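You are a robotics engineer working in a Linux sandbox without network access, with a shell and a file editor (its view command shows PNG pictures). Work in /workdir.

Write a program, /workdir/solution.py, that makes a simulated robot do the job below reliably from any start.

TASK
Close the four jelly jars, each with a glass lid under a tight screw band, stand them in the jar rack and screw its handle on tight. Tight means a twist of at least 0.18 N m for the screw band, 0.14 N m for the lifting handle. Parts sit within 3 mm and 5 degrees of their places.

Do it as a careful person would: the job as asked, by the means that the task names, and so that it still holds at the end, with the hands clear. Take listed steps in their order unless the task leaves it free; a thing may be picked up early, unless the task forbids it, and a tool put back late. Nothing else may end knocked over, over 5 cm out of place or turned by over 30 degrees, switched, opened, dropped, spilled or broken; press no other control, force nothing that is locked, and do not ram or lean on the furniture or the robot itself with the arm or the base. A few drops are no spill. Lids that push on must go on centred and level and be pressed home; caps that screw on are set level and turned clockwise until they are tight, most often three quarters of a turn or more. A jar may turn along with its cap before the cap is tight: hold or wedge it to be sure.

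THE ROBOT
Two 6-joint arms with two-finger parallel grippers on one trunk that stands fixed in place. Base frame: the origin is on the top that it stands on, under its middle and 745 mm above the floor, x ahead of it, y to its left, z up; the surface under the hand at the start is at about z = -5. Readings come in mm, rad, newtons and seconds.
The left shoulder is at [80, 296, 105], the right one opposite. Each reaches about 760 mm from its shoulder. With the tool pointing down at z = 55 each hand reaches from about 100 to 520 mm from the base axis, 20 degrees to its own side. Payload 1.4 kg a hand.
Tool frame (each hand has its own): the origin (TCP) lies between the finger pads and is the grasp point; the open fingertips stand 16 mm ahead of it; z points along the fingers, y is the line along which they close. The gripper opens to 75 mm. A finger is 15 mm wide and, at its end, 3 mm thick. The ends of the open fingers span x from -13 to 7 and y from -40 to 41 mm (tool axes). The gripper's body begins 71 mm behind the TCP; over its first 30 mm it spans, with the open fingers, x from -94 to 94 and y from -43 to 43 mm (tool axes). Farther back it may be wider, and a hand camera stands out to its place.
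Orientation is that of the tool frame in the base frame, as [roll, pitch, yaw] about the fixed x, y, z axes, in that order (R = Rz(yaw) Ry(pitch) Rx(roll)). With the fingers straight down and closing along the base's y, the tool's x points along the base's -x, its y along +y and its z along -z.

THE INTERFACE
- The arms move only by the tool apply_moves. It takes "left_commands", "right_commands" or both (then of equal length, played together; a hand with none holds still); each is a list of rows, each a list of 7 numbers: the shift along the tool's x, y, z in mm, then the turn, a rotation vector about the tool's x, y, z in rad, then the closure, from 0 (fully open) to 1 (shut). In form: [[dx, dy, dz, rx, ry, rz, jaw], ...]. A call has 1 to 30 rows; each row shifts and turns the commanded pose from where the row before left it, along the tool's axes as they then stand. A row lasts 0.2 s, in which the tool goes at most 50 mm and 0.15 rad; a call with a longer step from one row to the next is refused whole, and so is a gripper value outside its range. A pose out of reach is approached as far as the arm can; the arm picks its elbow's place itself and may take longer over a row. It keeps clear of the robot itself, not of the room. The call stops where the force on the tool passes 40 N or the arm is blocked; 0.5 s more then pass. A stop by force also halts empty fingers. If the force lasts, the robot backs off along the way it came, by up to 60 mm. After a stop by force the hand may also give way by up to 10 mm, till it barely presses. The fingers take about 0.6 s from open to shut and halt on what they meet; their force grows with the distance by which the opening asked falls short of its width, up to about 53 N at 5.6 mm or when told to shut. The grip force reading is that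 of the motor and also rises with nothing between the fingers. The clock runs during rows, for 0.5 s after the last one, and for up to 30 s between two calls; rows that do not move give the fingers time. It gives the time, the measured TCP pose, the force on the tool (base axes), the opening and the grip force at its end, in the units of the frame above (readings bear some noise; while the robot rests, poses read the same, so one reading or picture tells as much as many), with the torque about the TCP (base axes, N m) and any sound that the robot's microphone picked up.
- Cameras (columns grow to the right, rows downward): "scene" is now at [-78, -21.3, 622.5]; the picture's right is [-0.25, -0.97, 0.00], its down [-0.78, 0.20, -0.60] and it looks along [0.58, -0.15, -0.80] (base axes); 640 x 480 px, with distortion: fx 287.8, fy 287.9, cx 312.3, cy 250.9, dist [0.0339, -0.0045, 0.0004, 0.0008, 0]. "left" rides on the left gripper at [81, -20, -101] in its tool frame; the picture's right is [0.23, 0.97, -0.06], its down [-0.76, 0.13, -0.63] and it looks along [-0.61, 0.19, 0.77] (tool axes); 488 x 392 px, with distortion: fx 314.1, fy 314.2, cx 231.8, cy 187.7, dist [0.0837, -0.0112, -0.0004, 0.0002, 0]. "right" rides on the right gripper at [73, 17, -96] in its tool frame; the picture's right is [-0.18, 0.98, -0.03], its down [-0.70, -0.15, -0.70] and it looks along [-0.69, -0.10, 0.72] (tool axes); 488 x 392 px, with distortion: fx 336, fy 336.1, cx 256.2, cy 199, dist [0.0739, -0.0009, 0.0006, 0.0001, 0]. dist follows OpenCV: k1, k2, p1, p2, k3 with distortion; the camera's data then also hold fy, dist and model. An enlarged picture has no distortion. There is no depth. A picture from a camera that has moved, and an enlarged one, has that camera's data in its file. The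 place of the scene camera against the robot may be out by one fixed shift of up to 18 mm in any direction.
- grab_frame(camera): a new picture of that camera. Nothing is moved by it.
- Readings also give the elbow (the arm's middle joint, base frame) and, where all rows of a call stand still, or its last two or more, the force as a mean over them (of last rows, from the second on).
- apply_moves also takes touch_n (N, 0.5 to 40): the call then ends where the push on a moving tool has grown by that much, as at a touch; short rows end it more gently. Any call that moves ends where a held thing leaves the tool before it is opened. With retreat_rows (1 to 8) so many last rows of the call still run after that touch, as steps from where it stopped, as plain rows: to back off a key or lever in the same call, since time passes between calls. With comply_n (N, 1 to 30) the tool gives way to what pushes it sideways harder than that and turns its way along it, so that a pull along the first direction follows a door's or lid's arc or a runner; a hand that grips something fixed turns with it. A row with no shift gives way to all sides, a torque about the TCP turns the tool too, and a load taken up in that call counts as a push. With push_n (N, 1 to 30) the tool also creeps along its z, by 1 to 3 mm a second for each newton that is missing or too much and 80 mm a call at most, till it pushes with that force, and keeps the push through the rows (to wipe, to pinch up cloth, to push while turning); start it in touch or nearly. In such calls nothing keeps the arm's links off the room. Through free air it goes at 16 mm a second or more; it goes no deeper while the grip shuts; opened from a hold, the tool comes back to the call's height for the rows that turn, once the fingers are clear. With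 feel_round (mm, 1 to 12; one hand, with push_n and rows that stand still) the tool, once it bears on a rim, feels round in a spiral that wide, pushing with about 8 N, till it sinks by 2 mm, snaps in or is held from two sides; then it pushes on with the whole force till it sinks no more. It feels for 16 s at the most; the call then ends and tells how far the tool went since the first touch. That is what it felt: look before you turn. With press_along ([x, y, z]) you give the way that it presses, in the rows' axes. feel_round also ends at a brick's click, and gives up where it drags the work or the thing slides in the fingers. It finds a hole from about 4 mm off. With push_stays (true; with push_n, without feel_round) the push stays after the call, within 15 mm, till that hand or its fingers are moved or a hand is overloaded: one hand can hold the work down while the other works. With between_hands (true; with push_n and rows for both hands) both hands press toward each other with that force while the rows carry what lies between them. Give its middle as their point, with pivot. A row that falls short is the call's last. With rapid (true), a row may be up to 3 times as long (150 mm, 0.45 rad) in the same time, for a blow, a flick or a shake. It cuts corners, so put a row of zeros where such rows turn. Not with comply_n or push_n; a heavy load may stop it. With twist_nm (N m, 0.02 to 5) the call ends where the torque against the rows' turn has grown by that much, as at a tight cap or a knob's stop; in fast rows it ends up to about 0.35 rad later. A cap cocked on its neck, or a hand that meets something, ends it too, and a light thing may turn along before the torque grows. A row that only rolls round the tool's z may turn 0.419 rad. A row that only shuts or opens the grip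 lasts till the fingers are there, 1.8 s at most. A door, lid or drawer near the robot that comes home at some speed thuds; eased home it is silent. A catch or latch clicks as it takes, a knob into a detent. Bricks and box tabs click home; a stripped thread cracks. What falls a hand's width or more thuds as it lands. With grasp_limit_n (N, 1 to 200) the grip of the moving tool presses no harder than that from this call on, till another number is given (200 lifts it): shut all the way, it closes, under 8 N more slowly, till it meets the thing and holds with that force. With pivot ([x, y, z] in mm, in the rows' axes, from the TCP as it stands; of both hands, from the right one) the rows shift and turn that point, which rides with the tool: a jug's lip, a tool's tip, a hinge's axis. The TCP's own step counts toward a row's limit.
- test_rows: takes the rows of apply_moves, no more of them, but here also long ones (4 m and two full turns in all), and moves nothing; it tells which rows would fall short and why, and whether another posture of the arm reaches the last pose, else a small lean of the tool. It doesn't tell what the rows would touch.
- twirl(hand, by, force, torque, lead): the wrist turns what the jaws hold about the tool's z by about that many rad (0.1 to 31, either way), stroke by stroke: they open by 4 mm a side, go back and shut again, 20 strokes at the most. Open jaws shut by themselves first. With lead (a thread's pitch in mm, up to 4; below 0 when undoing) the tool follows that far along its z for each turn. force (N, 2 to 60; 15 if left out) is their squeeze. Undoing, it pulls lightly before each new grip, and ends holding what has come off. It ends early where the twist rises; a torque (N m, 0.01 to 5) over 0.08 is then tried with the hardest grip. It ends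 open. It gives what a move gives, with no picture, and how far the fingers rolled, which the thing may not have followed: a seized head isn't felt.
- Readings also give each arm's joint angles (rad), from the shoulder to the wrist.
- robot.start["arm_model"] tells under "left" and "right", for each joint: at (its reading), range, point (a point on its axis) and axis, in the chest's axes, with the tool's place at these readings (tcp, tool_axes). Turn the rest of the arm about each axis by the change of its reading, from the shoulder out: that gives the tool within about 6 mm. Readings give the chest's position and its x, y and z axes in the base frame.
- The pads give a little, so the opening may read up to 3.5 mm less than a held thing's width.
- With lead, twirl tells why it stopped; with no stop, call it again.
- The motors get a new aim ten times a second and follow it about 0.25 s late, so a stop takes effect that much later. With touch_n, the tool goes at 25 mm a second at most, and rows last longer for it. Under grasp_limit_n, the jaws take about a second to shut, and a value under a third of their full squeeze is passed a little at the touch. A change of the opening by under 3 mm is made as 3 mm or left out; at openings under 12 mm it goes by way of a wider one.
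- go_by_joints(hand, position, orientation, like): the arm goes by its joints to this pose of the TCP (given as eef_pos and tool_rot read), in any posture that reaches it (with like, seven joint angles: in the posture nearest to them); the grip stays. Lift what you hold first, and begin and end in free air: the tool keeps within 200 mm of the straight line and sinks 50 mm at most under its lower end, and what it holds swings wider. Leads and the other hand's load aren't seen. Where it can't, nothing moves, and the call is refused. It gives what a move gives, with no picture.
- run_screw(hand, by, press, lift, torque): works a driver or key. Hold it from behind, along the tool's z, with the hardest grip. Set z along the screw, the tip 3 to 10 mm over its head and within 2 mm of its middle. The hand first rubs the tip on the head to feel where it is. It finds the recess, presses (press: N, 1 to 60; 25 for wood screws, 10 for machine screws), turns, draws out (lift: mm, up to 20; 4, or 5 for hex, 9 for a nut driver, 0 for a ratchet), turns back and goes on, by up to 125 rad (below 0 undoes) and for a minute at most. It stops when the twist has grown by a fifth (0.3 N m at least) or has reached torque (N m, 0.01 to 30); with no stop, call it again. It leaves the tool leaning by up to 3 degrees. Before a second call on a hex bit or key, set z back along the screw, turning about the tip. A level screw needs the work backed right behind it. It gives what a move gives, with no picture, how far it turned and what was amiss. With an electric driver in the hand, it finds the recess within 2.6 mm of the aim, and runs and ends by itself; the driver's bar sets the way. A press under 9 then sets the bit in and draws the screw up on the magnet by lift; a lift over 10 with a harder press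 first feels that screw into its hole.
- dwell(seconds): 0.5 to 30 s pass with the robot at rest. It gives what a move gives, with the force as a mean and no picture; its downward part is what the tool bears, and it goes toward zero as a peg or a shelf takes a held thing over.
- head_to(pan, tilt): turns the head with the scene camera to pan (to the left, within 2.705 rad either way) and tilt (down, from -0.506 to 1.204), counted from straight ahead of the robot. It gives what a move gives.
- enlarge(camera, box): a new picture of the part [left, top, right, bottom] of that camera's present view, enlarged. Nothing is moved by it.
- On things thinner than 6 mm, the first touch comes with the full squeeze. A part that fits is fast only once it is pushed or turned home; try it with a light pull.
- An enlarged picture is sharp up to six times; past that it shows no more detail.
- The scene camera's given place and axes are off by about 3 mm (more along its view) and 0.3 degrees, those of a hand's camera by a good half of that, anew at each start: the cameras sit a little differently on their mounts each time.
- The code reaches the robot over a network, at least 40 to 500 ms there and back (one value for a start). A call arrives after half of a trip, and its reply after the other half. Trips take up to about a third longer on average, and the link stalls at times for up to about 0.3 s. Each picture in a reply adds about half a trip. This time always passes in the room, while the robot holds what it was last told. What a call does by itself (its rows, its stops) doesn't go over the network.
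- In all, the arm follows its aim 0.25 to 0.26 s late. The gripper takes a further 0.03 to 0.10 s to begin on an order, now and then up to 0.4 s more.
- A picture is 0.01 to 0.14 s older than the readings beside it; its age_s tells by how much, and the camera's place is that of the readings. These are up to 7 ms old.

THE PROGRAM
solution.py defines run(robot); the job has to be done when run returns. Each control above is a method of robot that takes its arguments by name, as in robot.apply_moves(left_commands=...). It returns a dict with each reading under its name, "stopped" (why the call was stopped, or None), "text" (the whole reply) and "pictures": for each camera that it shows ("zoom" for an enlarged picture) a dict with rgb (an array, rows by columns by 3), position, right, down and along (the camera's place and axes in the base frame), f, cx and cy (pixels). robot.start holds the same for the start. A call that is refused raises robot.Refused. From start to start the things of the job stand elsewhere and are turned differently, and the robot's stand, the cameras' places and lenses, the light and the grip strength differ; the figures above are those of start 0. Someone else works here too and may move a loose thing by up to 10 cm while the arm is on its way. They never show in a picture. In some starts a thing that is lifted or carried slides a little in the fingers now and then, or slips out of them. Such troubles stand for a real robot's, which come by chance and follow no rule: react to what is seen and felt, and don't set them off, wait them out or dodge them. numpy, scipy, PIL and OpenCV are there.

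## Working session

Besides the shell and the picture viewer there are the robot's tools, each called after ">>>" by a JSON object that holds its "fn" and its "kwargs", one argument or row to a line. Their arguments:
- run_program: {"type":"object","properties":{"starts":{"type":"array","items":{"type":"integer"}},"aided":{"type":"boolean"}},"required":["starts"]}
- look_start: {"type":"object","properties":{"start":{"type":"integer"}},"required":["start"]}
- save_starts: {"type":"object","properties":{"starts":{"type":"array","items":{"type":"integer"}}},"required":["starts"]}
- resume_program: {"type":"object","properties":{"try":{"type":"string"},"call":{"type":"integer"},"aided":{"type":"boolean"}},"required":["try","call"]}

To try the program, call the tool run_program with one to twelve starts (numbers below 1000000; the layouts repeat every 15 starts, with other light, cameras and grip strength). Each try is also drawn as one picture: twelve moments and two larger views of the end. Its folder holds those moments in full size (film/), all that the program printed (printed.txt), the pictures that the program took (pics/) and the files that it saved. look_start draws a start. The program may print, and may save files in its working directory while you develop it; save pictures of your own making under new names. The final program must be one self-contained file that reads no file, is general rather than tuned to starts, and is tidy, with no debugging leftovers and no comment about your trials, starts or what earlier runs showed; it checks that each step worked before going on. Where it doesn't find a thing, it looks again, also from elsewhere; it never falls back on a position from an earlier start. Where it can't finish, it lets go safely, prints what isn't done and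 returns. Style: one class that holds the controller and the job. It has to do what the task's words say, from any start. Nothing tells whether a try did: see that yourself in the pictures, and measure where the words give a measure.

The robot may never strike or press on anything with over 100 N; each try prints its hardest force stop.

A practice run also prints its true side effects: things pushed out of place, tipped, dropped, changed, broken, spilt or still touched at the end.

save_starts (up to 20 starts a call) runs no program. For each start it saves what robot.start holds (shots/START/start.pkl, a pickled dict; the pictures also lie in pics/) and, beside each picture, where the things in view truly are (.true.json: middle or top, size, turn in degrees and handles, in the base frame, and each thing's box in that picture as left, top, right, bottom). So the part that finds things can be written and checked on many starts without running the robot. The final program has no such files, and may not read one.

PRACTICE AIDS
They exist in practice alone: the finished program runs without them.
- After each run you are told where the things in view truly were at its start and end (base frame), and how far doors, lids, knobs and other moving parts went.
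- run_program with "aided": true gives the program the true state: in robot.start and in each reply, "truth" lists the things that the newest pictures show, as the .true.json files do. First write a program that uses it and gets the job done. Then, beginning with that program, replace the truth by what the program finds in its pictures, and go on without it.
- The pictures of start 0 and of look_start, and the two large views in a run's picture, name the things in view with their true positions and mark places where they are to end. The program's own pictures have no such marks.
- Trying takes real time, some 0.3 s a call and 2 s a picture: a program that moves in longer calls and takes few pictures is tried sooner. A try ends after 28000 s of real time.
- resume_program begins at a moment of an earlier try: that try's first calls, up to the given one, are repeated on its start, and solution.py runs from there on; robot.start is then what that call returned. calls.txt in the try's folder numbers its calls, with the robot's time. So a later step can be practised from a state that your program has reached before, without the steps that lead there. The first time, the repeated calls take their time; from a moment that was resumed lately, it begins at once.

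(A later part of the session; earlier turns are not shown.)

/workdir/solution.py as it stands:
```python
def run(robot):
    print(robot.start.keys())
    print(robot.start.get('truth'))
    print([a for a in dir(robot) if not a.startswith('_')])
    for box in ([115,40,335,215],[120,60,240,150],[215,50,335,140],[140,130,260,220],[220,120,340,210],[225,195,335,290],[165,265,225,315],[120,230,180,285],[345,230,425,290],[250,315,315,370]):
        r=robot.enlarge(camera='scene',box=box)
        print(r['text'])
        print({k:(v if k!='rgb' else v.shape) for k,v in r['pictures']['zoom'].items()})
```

```bash
cd /workdir; ls -R runs/003_start1; head -c 3000 runs/003_start1/printed.txt; cat runs/003_start1/calls.txt; mkdir -p tools tmp; cat > tools/mont.py <<'EOF'
import sys,cv2,numpy as np
def mont(files,out,cols=2,w=640):
    ims=[]
    for f in files:
        im=cv2.imread(f) if isinstance(f,str) else f
        im=cv2.resize(im,(w,int(im.shape[0]*w/im.shape[1])),interpolation=cv2.INTER_AREA if w<im.shape[1] else cv2.INTER_CUBIC)
        if isinstance(f,str): cv2.putText(im,f.split('/')[-1][:-4],(3,12),0,0.45,(0,255,255),1)
        ims.append(im)
    h=max(i.shape[0] for i in ims)
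    rows=(len(ims)+cols-1)//cols
    M=np.zeros((rows*h,cols*w,3),np.uint8)
    for k,i in enumerate(ims):
        M[k//cols*h:k//cols*h+i.shape[0],k%cols*w:k%cols*w+w]=i
    cv2.imwrite(out,M)
if __name__=='__main__':
    mont(sys.argv[4:],sys.argv[1],int(sys.argv[2]),int(sys.argv[3]))
EOF
python3 tools/mont.py tmp/a.png 2 640 runs/003_start1/pics/00[2-5]_zoom.png; python3 tools/mont.py tmp/b.png 2 640 runs/003_start1/pics/00[6-9]_zoom.png
```

```text
runs/003_start1:
calls.txt
film
film.png
pics
printed.txt
solution.py

runs/003_start1/film:
00_0s.png
01_0s.png
02_0s.png
03_0s.png
04_0s.png
05_0s.png
06_3s.png
07_3s.png
08_3s.png
09_3s.png
10_3s.png
11_3s.png

runs/003_start1/pics:
000_left.json
000_left.png
000_right.json
000_right.png
000_scene.json
000_scene.png
001_zoom.json
001_zoom.png
002_zoom.json
002_zoom.png
003_zoom.json
003_zoom.png
004_zoom.json
004_zoom.png
005_zoom.json
005_zoom.png
006_zoom.json
006_zoom.png
007_zoom.json
007_zoom.png
008_zoom.json
008_zoom.png
009_zoom.json
009_zoom.png
010_zoom.json
010_zoom.png
dict_keys(['stopped', 'text', 't', 'left_eef_pos', 'left_tool_rot', 'left_contact_force', 'left_wrist_torque', 'left_grip_width', 'left_grip_force', 'left_joint angles', 'left_elbow', 'right_eef_pos', 'right_tool_rot', 'right_contact_force', 'right_wrist_torque', 'right_grip_width', 'right_grip_force', 'right_joint angles', 'right_elbow', 'chest position', 'chest axes', 'head pan, tilt', 'truth', 'pictures', 'arm_model'])
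[{'name': 'jar rack', 'centre': [388.0, -103.0, 61.0], 'size': [220.0, 220.0, 131.0], 'yaw': 19.0, 'tilt': 0, 'foot_top_z': [-4.0, 127.0]}, {'name': 'quince jelly jar', 'centre': [324.0, 180.0, 37.0], 'size': [56.0, 56.0, 82.0], 'yaw': -168.0, 'tilt': 0, 'foot_top_z': [-4.0, 78.0]}, {'name': 'glass lid', 'centre': [170.0, -217.0, 3.0], 'size': [43.0, 43.0, 15.0], 'yaw': -90.0, 'tilt': 0, 'foot_top_z': [-4.0, 11.0]}, {'name': 'quince jelly jar', 'centre': [187.0, 104.0, 37.0], 'size': [56.0, 56.0, 82.0], 'yaw': 146.0, 'tilt': 0, 'foot_top_z': [-4.0, 78.0]}, {'name': 'glass lid', 'centre': [460.0, -361.0, 3.0], 'size': [43.0, 43.0, 15.0], 'yaw': -108.0, 'tilt': 0, 'foot_top_z': [-4.0, 11.0]}, {'name': 'quince jelly jar', 'centre': [435.0, 161.0, 37.0], 'size': [56.0, 56.0, 82.0], 'yaw': 124.0, 'tilt': 0, 'foot_top_z': [-4.0, 78.0]}, {'name': 'glass lid', 'centre': [241.0, -252.0, 3.0], 'size': [43.0, 43.0, 15.0], 'yaw': -177.0, 'tilt': 0, 'foot_top_z': [-4.0, 11.0]}, {'name': 'quince jelly jar', 'centre': [148.0, -39.0, 37.0], 'size': [56.0, 56.0, 82.0], 'yaw': 58.0, 'tilt': 0, 'foot_top_z': [-4.0, 78.0]}, {'name': 'glass lid', 'centre': [227.0, -607.0, 3.0], 'size': [43.0, 43.0, 15.0], 'yaw': 91.0, 'tilt': 0, 'foot_top_z': [-4.0, 11.0]}, {'name': 'screw band', 'centre': [173.0, -566.0, 6.0], 'size': [52.0, 51.0, 21.0], 'yaw': 29.0, 'tilt': 0, 'foot_top_z': [-4.0, 17.0]}, {'name': 'screw band', 'centre': [247.0, -349.0, 6.0], 'size': [52.0, 51.0, 21.0], 'yaw': 153.0, 'tilt': 0, 'foot_top_z': [-4.0, 17.0]}, {'name': 'screw band', 'centre': [304.0, -564.0, 6.0], 'size': [52.0, 51.0, 21.0], 'yaw': -74.0, 'tilt': 0, 'foot_top_z': [-4.0, 17.0]}, {'name': 'lifting handle', 'centre': [328.0, 82.0, 6.0], 'size': [60.0, 24.0, 42.0], 'yaw': 129.0, 'tilt': 99, 'foot_top_z': [-9.0, 21.0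]}, {'name': 'water bath pot', 'centre': [472.0, 374.0, 87.0], 'size': [262.0, 255.0, 182.0], 'yaw': -74.0, 'tilt': 0, 'foot_top_z': [-4.0, 178.0]}, {'name': 'leaflet', 'centre': [661.0, -108.0, 128.0], 'size': [420.0, 193.0, 265.0], 'yaw': -91.0, 'tilt': 0, 'foot_top_z': [-4.0, 261.0]}, {'name': 'copper preserving pan', 'centre': [609.0, -528.0, 49.0], 'size': [308.0, 300.0, 106.0], 'yaw': -61.0, 'tilt': 0, 'foot_top_z': [-4.0, 102.0]}]
['Refused', 'start']
2.74 times; it has an f, cx and cy of its own
{'position': array([-81.3, -34.1, 623.8]), 'right': array([-0.398 , -0.9174,  0.    ]), 'down': array([-0.7262,  0.315 , -0.611 ]), 'along': array([ 0.5606, -0.2432, -0.7916]), 'f': 925.8, 'cx': 615.9, 'cy': 536.9, 'age_s': 0.02, 'rgb': (480, 640, 3)}
5.32 times1 0.2 s enlarge
2 0.5 s enlarge
3 0.8 s enlarge
4 1.2 s enlarge
5 1.5 s enlarge
6 1.9 s enlarge
7 2.2 s enlarge
8 2.5 s enlarge
9 2.9 s enlarge
10 3.2 s enlarge
```

View /workdir/tmp/a.png

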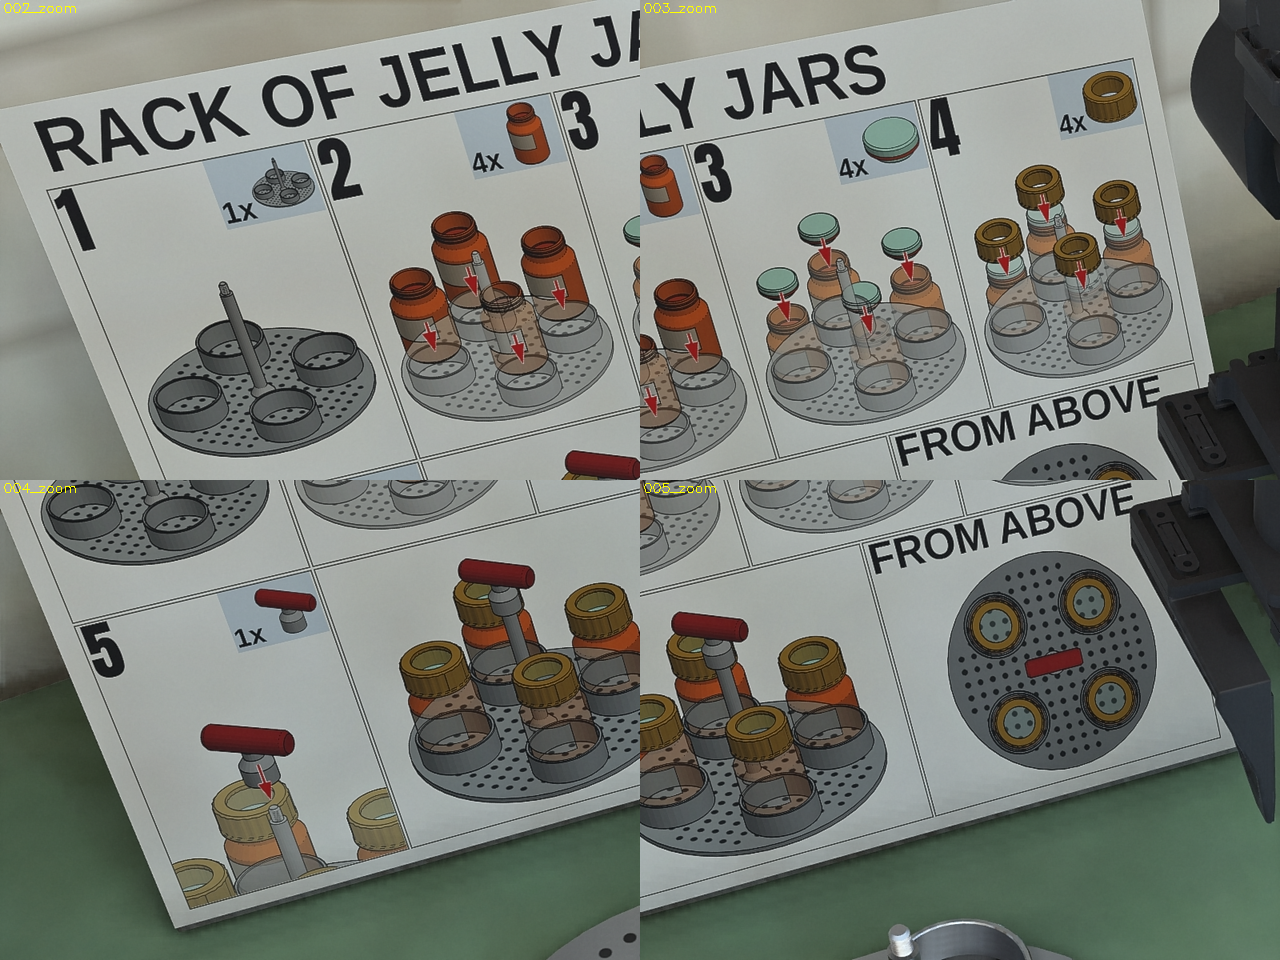

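View /workdir/tmp/b.png

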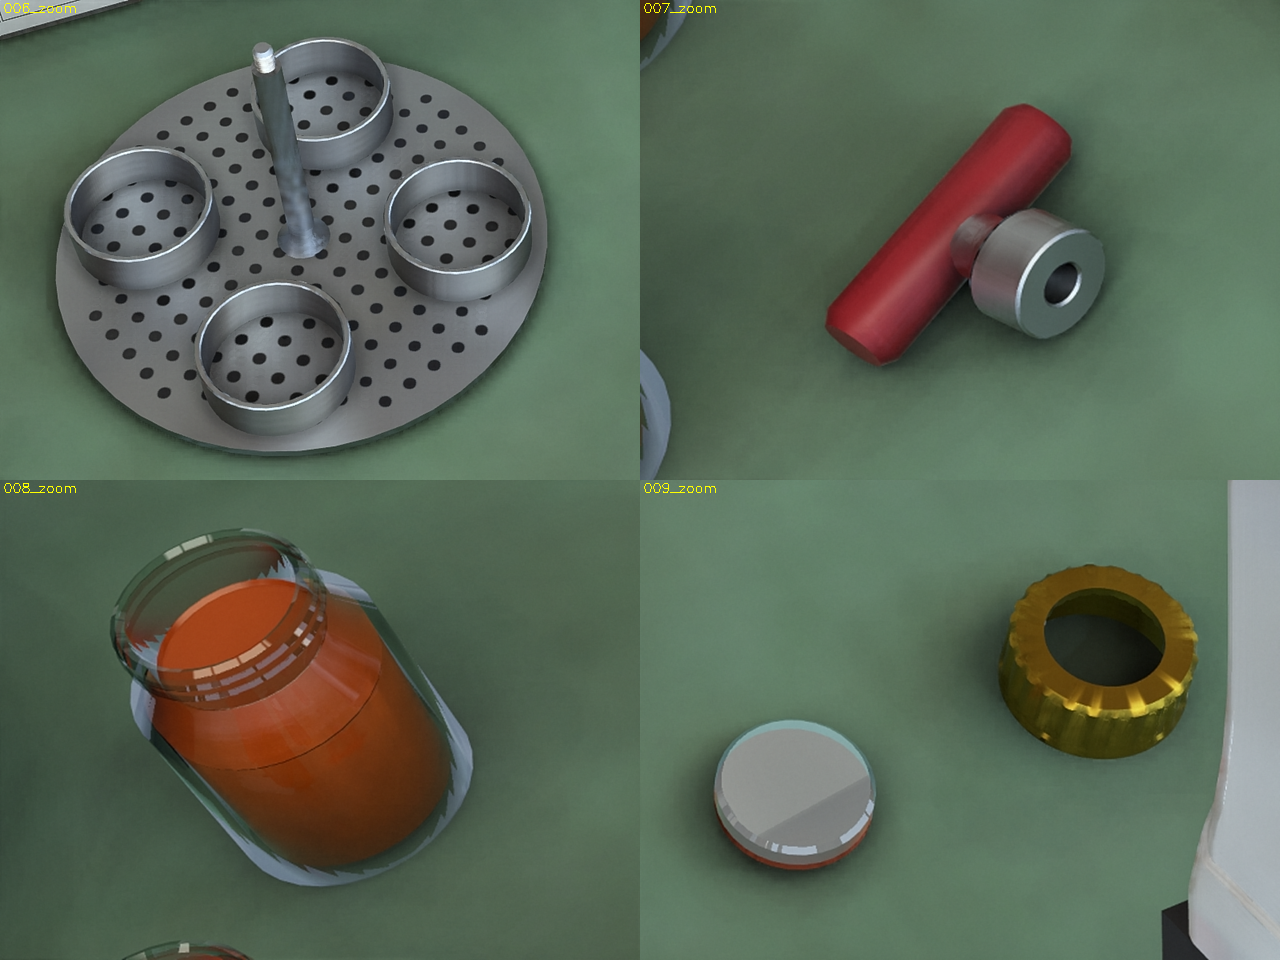

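```bash
cd /workdir; python3 - <<'EOF'
import pickle,sys,cv2
sys.path.insert(0,'tools')
from mont import mont
ims=[pickle.load(open(f'shots/{s}/start.pkl','rb'))['pictures']['scene']['rgb'][:,:,::-1].copy() for s in range(2,14)]
mont(ims,'tmp/a.png',3,600)
EOF
```

```text
(no output)
```

View /workdir/tmp/a.png

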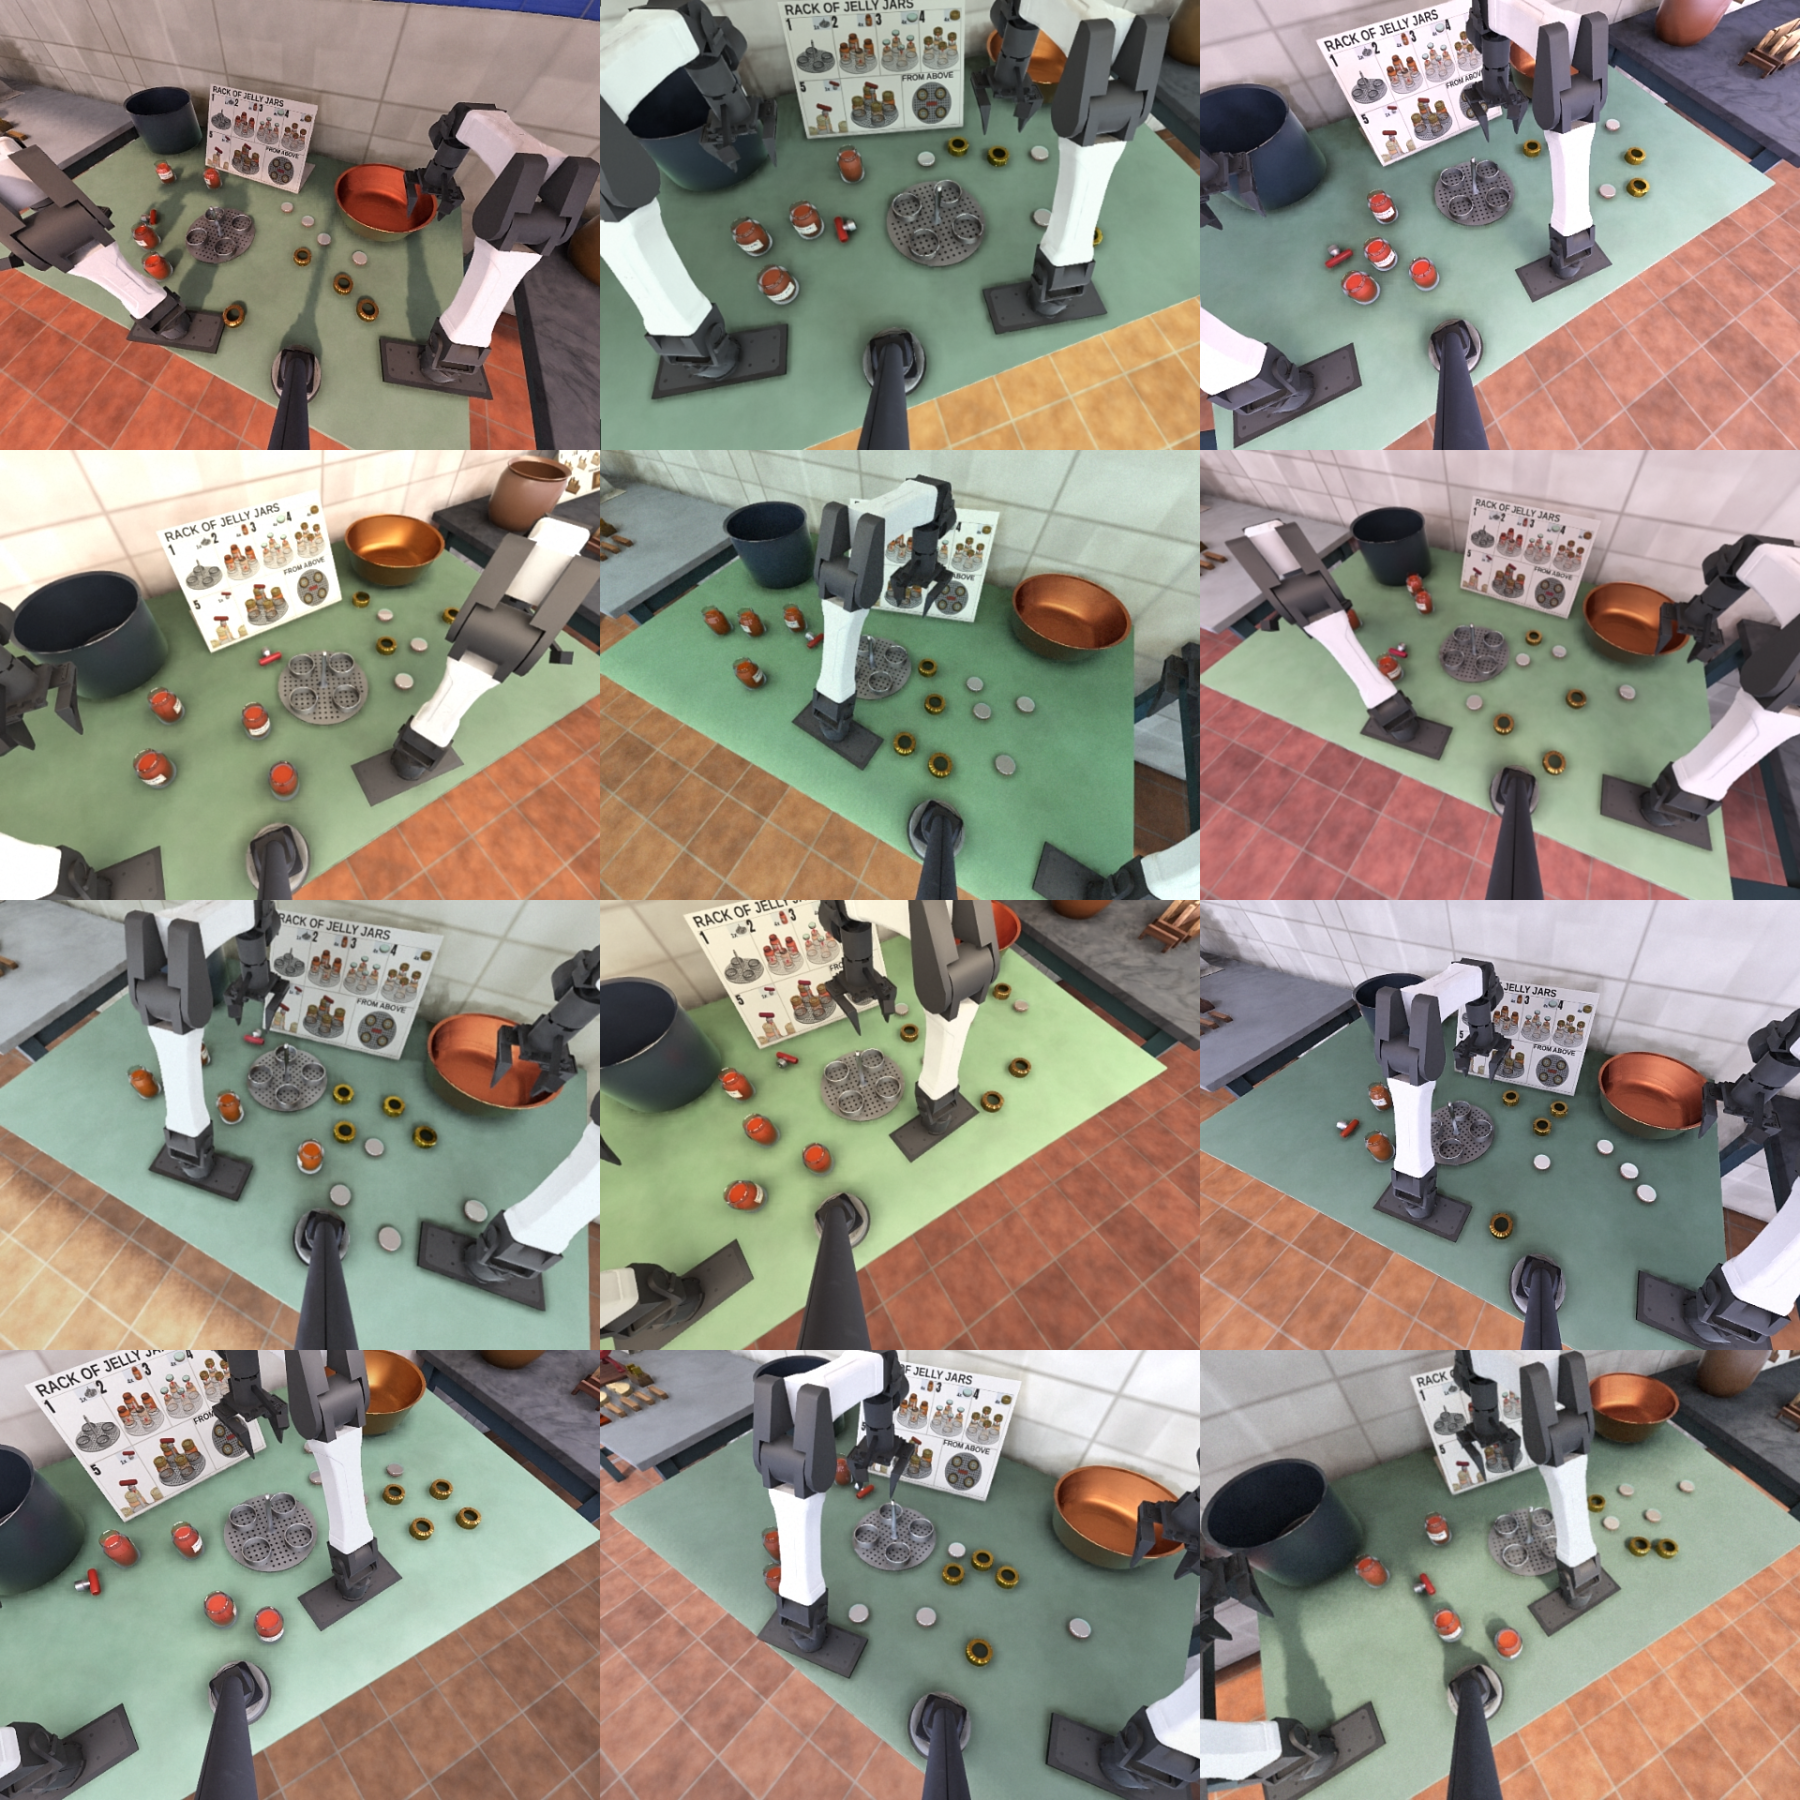

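View /workdir/runs/003_start1/film.png

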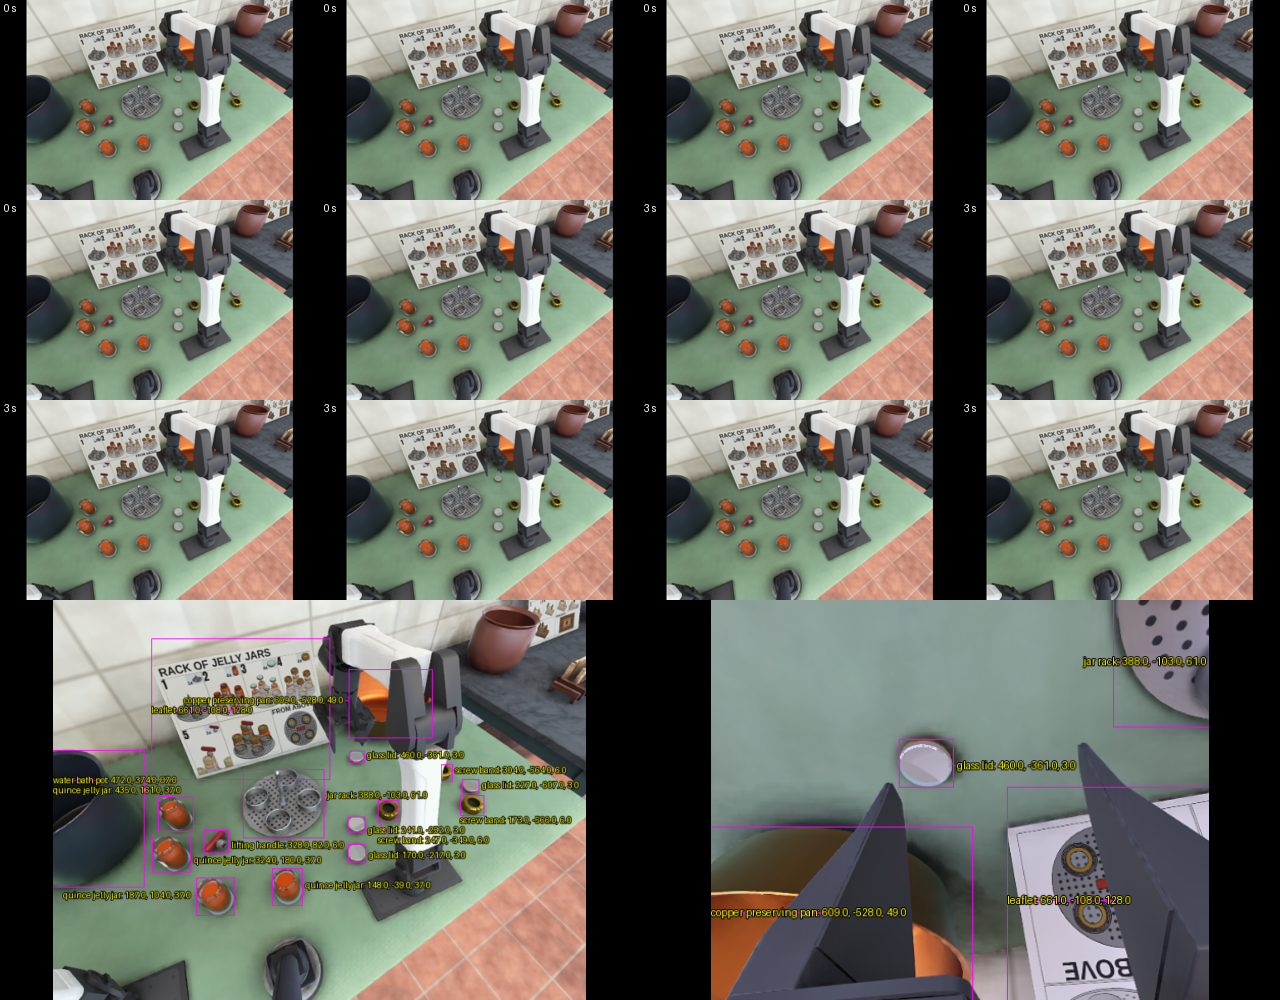

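```bash
cd /workdir; cat > tools/kin.py <<'EOF'
import numpy as np
from scipy.spatial.transform import Rotation as Rot
def rv(v): return Rot.from_rotvec(np.asarray(v,float)).as_matrix()
def pose(R,p):
    T=np.eye(4); T[:3,:3]=R; T[:3,3]=p; return T
def inv(T): return pose(T[:3,:3].T,-T[:3,:3].T@T[:3,3])
DOWN=np.diag([-1.,1,-1])
def rz(a): return rv([0,0,a])
def ry(a): return rv([0,a,0])
def rx(a): return rv([a,0,0])
def rd(r,h): return pose(Rot.from_euler('xyz',r[h+'_tool_rot']).as_matrix(),r[h+'_eef_pos'])
def fk_model(m,q):
    T=np.eye(4)
    for i in range(7):
        R=rv(np.array(m['axis'][i])*(q[i]-m['at'][i])); p=np.array(m['point'][i])
        T=T@pose(R,p-R@p)
    T=T@pose(np.array(m['tool_axes']).T,m['tcp']); T[2,3]+=105
    return T
SG={'left':-1,'right':1}
L1,L2,A2,L3,L4,OFF=264.,252.24,0.2402,74.0,166.6,44.0
def fk(h,q):
    s=SG[h]
    if len(q)==7: q=[q[i] for i in (0,1,3,4,5,6)]
    T=pose(rz(s*q[0]),[60,-300*s,105])@pose(ry(q[1]),[20,0,0])@pose(ry(q[2]),[0,0,L1])@pose(ry(q[3]),[-60,0,245])
    T=T@pose(rx(s*(q[4]-np.pi/2)),[0,0,L3])@pose(rz(s*q[5]),[0,0,0])@pose(np.eye(3),[OFF,0,L4])
    return T
LO=np.array([-2.583,-1.536,0.035,-1.536,0.035,-2.059]);HI=np.array([3.019,2.059,3.054,1.536,3.107,2.059])
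def ik(h,T):
    s=SG[h]
    w=T[:3,3]-T[:3,:3]@[OFF,0,L4]-[60,-300*s,105]
    a=np.arctan2(w[1],w[0])
    R=rz(-a)@T[:3,:3]
    # R = ry(p) rx(b) rz(c)
    b=np.arcsin(-R[1,2]); p=np.arctan2(R[0,2],R[2,2])%(2*np.pi); c=np.arctan2(R[1,0],R[1,1])
    r=np.hypot(w[0],w[1])-20-L3*np.sin(p); z=w[2]-L3*np.cos(p)
    k=(r*r+z*z-L1*L1-L2*L2)/(2*L1*L2)
    if abs(k)>1: return None
    e=np.arccos(k)
    q1=np.arctan2(r,z)-np.arctan2(L2*np.sin(e),L1+L2*np.cos(e))
    return np.array([s*a,q1,e+A2,p-q1-e-A2,np.pi/2+s*b,s*c])
def ok(q,m=0.02): return q is not None and np.all(q>LO+m) and np.all(q<HI-m)
EOF
python3 - <<'EOF'
import sys,pickle; sys.path.insert(0,'tools')
from kin import *
np.set_printoptions(precision=3,suppress=True)
for s in (0,1,2,5,7):
    d=pickle.load(open(f'shots/{s}/start.pkl','rb'))
    for h in ('left','right'):
        m=d['arm_model'][h]
        print(s,h,fk(h,m['at'])[:3,3]-fk_model(m,m['at'])[:3,3], fk(h,d[h+'_joint angles'])[:3,3]-d[h+'_eef_pos'], ik(h,rd(d,h))-np.array(d[h+'_joint angles'])[[0,1,3,4,5,6]], d['chest position'])
        q=[.5,.8,0,1.5,.3,1.0,1.0]
        print('    ',fk(h,q)[:3,3]-fk_model(m,q)[:3,3])
for tilt in (0,10,20,30,45,60,80):
  for z in (10,60,100,140,180,220,260):
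    rs=[r for r in range(0,800,5) if ok(ik('right',pose(ry(-np.radians(tilt))@DOWN,[60+r,-300,z])))]
    print(f't{tilt} z{z}:',(rs[0],rs[-1]) if rs else None,end='  ')
  print()
EOF
cat tools/kin.py > solution.py; cat >> solution.py <<'EOF'
import time,pickle
np.set_printoptions(precision=3,suppress=True,linewidth=200)
def run(robot):
    h='right'; log=[]
    def go(name,rows,**k):
        t=time.time()
        r=robot.apply_moves(right_commands=rows,**k)
        print(name,r['t'],r[h+'_eef_pos'],r[h+'_tool_rot'],r[h+'_contact_force'],r[h+'_wrist_torque'],r[h+'_grip_width'],r[h+'_grip_force'],r[h+'_joint angles'],r['stopped'],list(r.get('pictures',{})),round(time.time()-t,2))
        return r
    Z=[0]*7
    r=go('zero',[Z]); print(r['text'])
    go('zero',[Z]); r=go('zero',[Z]*3); print(r['text'])
    for i in range(6): go('up1',[[0,0,-1,0,0,0,0]])
    for i in range(10): go('dn1',[[0,0,1,0,0,0,0]])
    for i in range(8): go('y1',[[0,1,0,0,0,0,0]])
    for i in range(10): go('y-1',[[0,-1,0,0,0,0,0]])
    for i in range(8): go('x1',[[1,0,0,0,0,0,0]])
    for i in range(10): go('x-1',[[-1,0,0,0,0,0,0]])
    go('x50',[[25,0,0,0,0,0,0]]*2);go('zero',[Z]*3)
    go('x-50',[[-25,0,0,0,0,0,0]]*2);go('zero',[Z]*3)
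    go('x50',[[5,0,0,0,0,0,0]]*10)
    go('y50',[[0,10,0,0,0,0,0]]*5)
    go('y-50',[[0,-10,0,0,0,0,0]]*5)
    go('z50',[[0,0,10,0,0,0,0]]*5)
    go('z-50',[[0,0,-10,0,0,0,0]]*5)
    for i in range(4): go('rz',[[0,0,0,0,0,0.1,0]]*4)
    for i in range(8): go('rz-',[[0,0,0,0,0,-0.1,0]]*4)
    go('rz',[[0,0,0,0,0,0.1,0]]*16)
    go('half',[[0,0,0,0,0,0,0.5]]);go('shut',[[0,0,0,0,0,0,1]]);go('open',[Z])
    print(robot.test_rows(right_commands=[[0,0,-200,0,0,0,0]]))
    r=robot.go_by_joints(hand=h,position=[300,-250,130],orientation=[np.pi,0,np.pi]); print(r['text'])
    go('zero',[Z])
    r=robot.twirl(hand=h,by=3.0); print(r['text'])
    go('zero',[Z])
EOF
```

```text
0 left [-0.037 -0.002 -0.322] [-0.163  0.098 -0.284] [ 0.     0.002 -0.003  0.003 -0.     0.   ] [-0.0, 0.1, 105.0]
     [-0.04  -0.159 -0.216]
0 right [ 0.048 -0.01  -0.301] [ 0.089 -0.508 -0.54 ] [ 0.002 -0.001 -0.001  0.001  0.     0.   ] [-0.0, 0.1, 105.0]
     [ 0.097  0.133 -0.263]
1 left [ 0.009 -0.026 -0.31 ] [-0.136  0.074 -0.05 ] [-0.     0.001 -0.001  0.001 -0.001 -0.001] [0.0, 0.1, 105.0]
     [-0.039 -0.185 -0.304]
1 right [ 0.06  -0.025 -0.368] [ 0.294 -0.06  -0.389] [ 0.    -0.001 -0.001  0.002  0.     0.002] [0.0, 0.1, 105.0]
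     [ 0.078  0.182 -0.347]
2 left [-0.053 -0.008 -0.275] [-0.272  0.21  -0.457] [ 0.001 -0.    -0.002  0.002 -0.001  0.   ] [0.1, -0.1, 104.9]
     [ 0.035 -0.137 -0.136]
2 right [ 0.047  0.011 -0.349] [ 0.026 -0.477 -0.57 ] [ 0.002 -0.001 -0.001  0.     0.    -0.001] [0.1, -0.1, 104.9]
     [ 0.099  0.253 -0.163]
5 left [ 0.004 -0.014 -0.365] [-0.066  0.12  -0.629] [ 0.001 -0.    -0.002  0.002  0.     0.   ] [0.2, -0.1, 105.0]
     [ 0.069 -0.224 -0.255]
5 right [ 0.035  0.043 -0.38 ] [-0.381  0.416 -0.563] [ 0.001  0.001 -0.003  0.001  0.001  0.001] [0.2, -0.1, 105.0]
     [ 0.025  0.211 -0.301]
7 left [-0.072 -0.057 -0.363] [-0.466  0.032 -0.172] [ 0.    -0.    -0.001  0.    -0.002  0.   ] [0.0, 0.0, 104.8]
     [-0.027 -0.22  -0.331]
7 right [-0.011  0.053 -0.382] [ 0.292 -0.003 -0.636] [ 0.    -0.001 -0.001  0.002  0.    -0.   ] [0.0, 0.0, 104.8]
     [ 0.015  0.269 -0.226]
t0 z10: (0, 465)  t0 z60: (10, 440)  t0 z100: (40, 405)  t0 z140: (95, 355)  t0 z180: None  t0 z220: None  t0 z260: None  
t10 z10: (0, 510)  t10 z60: (15, 490)  t10 z100: (40, 470)  t10 z140: (75, 435)  t10 z180: (130, 380)  t10 z220: None  t10 z260: None  
t20 z10: (20, 555)  t20 z60: (25, 535)  t20 z100: (40, 520)  t20 z140: (60, 495)  t20 z180: (95, 460)  t20 z220: (145, 410)  t20 z260: None  
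t30 z10: (60, 600)  t30 z60: (50, 580)  t30 z100: (50, 565)  t30 z140: (50, 545)  t30 z180: (75, 515)  t30 z220: (105, 485)  t30 z260: (150, 435)  
t45 z10: (135, 660)  t45 z60: (105, 650)  t45 z100: (90, 635)  t45 z140: (90, 615)  t45 z180: (90, 595)  t45 z220: (90, 565)  t45 z260: (90, 530)  
t60 z10: (275, 715)  t60 z60: (175, 705)  t60 z100: (155, 695)  t60 z140: (125, 685)  t60 z180: (125, 665)  t60 z220: (125, 640)  t60 z260: (125, 615)  
t80 z10: (390, 765)  t80 z60: (330, 760)  t80 z100: (295, 755)  t80 z140: (215, 750)  t80 z180: (195, 740)  t80 z220: (160, 725)  t80 z260: (160, 705)  
```

>>> {"fn": "run_program", "kwargs": {
  "starts": [0],
  "aided": true
}}

```text
start 0: the program ran to its end; ended at 99 s after 85 calls; force stops 0; side effects: none; picture: runs/004_start0/film.png
truly, at the start (base frame, mm): jar rack middle [447.0, -74.0, 61.0], turned -172.0 degrees; quince jelly jar middle [142.0, 66.0, 36.0], turned 87.0 degrees; glass lid middle [353.0, -416.0, 3.0], turned 149.0 degrees; quince jelly jar middle [287.0, 300.0, 36.0], turned 55.0 degrees; glass lid middle [230.0, -310.0, 3.0], turned 105.0 degrees; quince jelly jar middle [329.0, 136.0, 36.0], turned 91.0 degrees; glass lid middle [377.0, -294.0, 3.0], turned 153.0 degrees; quince jelly jar middle [442.0, 168.0, 36.0], turned -85.0 degrees; glass lid middle [449.0, -285.0, 3.0], turned 56.0 degrees; screw band middle [265.0, -386.0, 6.0], turned 91.0 degrees; screw band middle [214.0, -580.0, 6.0], turned 139.0 degrees; screw band middle [472.0, -507.0, 6.0], turned 27.0 degrees; screw band middle [255.0, -179.0, 6.0], turned -175.0 degrees; lifting handle middle [214.0, 234.0, 6.0], turned -174.0 degrees; water bath pot middle [529.0, 426.0, 86.0], turned -94.0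 degrees; copper preserving pan middle [716.0, -411.0, 48.0], turned -120.0 degrees
truly, at the end (base frame, mm): jar rack middle [447.0, -74.0, 61.0], turned -172.0 degrees; quince jelly jar middle [142.0, 66.0, 36.0], turned 87.0 degrees; glass lid middle [353.0, -416.0, 3.0], turned 149.0 degrees; quince jelly jar middle [287.0, 300.0, 36.0], turned 55.0 degrees; glass lid middle [230.0, -310.0, 3.0], turned 105.0 degrees; quince jelly jar middle [329.0, 136.0, 36.0], turned 91.0 degrees; glass lid middle [377.0, -294.0, 3.0], turned 153.0 degrees; quince jelly jar middle [442.0, 168.0, 36.0], turned -85.0 degrees; glass lid middle [449.0, -285.0, 3.0], turned 56.0 degrees; screw band middle [265.0, -386.0, 6.0], turned 91.0 degrees; screw band middle [214.0, -580.0, 6.0], turned 139.0 degrees; screw band middle [472.0, -507.0, 6.0], turned 27.0 degrees; screw band middle [255.0, -179.0, 6.0], turned -175.0 degrees; lifting handle middle [214.0, 234.0, 6.0], turned -174.0 degrees; water bath pot middle [529.0, 426.0, 86.0], turned -94.0 degrees; leaflet middle [684.0, 26.0, 128.0], turned -78.0 degrees
ew band', 'centre': [255.0, -179.0, 6.0], 'size': [52.0, 51.0, 21.0], 'yaw': -175.0, 'tilt': 0, 'foot_top_z': [-5.0, 16.0]}, {'name': 'lifting handle', 'centre': [214.0, 234.0, 6.0], 'size': [60.0, 24.0, 42.0], 'yaw': -174.0, 'tilt': 99, 'foot_top_z': [-9.0, 21.0]}, {'name': 'water bath pot', 'centre': [529.0, 426.0, 86.0], 'size': [262.0, 255.0, 182.0], 'yaw': -94.0, 'tilt': 0, 'foot_top_z': [-5.0, 177.0]}, {'name': 'leaflet', 'centre': [684.0, 26.0, 128.0], 'size': [420.0, 193.0, 265.0], 'yaw': -78.0, 'tilt': 0, 'foot_top_z': [-5.0, 260.0]}], 'pictures': {}}
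t: 90.2
left_eef_pos: [388.0, 219.7, 130.7]
left_tool_rot: [-3.138, -0.002, 3.14]
left_contact_force: [0.1, 0.4, 0.2]
left_wrist_torque: [-0.01, 0.01, 0.01]
left_grip_width: 74.9
left_grip_force: 0.1
left_joint angles: [0.211, 0.428, 0.0, 1.281, 1.433, 1.567, 0.209]
left_elbow: [187.0, 272.8, 345.0]
right_eef_pos: [300.3, -249.2, 130.3]
right_tool_rot: [3.138, -0.007, 3.14]
right_contact_force: [3.0, 0.6, 1.6]
right_wrist_torque: [0.03, 0.03, 0.05]
right_grip_width: 74.9
right_grip_force: 0.2
right_joint angles: [0.175, 0.068, 0.0, 1.735, 1.344, 1.566, 0.176]
right_elbow: [97.1, -293.0, 367.9]
chest position: [-0.0, 0.1, 105.0]
chest axes: [[1.0, 0.0, 0.0], [0.0, 1.0, 0.0], [0.0, 0.0, 1.0]]
head pan, tilt: [-0.255, 0.929]
zero 91.0 [299.6, -249.3, 130.4] [3.137, -0.001, 3.14] [1.6, 0.1, 0.2] [0.03, 0.03, -0.03] 74.9 0.1 [0.173, 0.061, 0.0, 1.742, 1.34, 1.566, 0.175] None [] 0.66
t: 97.8
left_eef_pos: [388.0, 219.7, 130.7]
left_tool_rot: [-3.138, -0.002, 3.14]
left_contact_force: [-0.3, -0.6, 0.3]
left_mean force: [-0.15, -0.11, 0.07]
left_wrist_torque: [-0.01, 0.02, -0.02]
left_grip_width: 74.9
left_grip_force: 0.0
left_joint angles: [0.211, 0.428, 0.0, 1.281, 1.433, 1.567, 0.209]
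left_elbow: [187.0, 272.8, 345.0]
right_eef_pos: [300.1, -249.8, 130.0]
right_tool_rot: [3.14, 0.0, -3.14]
right_contact_force: [0.0, 0.2, -0.6]
right_mean force: [0.63, 0.25, 0.44]
right_wrist_torque: [0.02, 0.01, -0.03]
right_grip_width: 0.0
right_grip_force: 0.1
right_joint angles: [0.175, 0.063, 0.0, 1.742, 1.337, 1.569, 0.173]
right_elbow: [96.2, -294.1, 368.9]
chest position: [-0.0, 0.1, 105.0]
chest axes: [[1.0, 0.0, 0.0], [0.0, 1.0, 0.0], [0.0, 0.0, 1.0]]
head pan, tilt: [-0.255, 0.929]
fingers rolled: 0.0
strokes: 0
stopped: the jaws are shut, and hold nothing
zero 99.0 [299.8, -249.8, 129.9] [3.14, 0.0, -3.141] [1.5, 0.6, 1.5] [0.03, 0.02, 0.0] 74.9 0.1 [0.175, 0.059, 0.0, 1.745, 1.337, 1.569, 0.173] None [] 1.16
```

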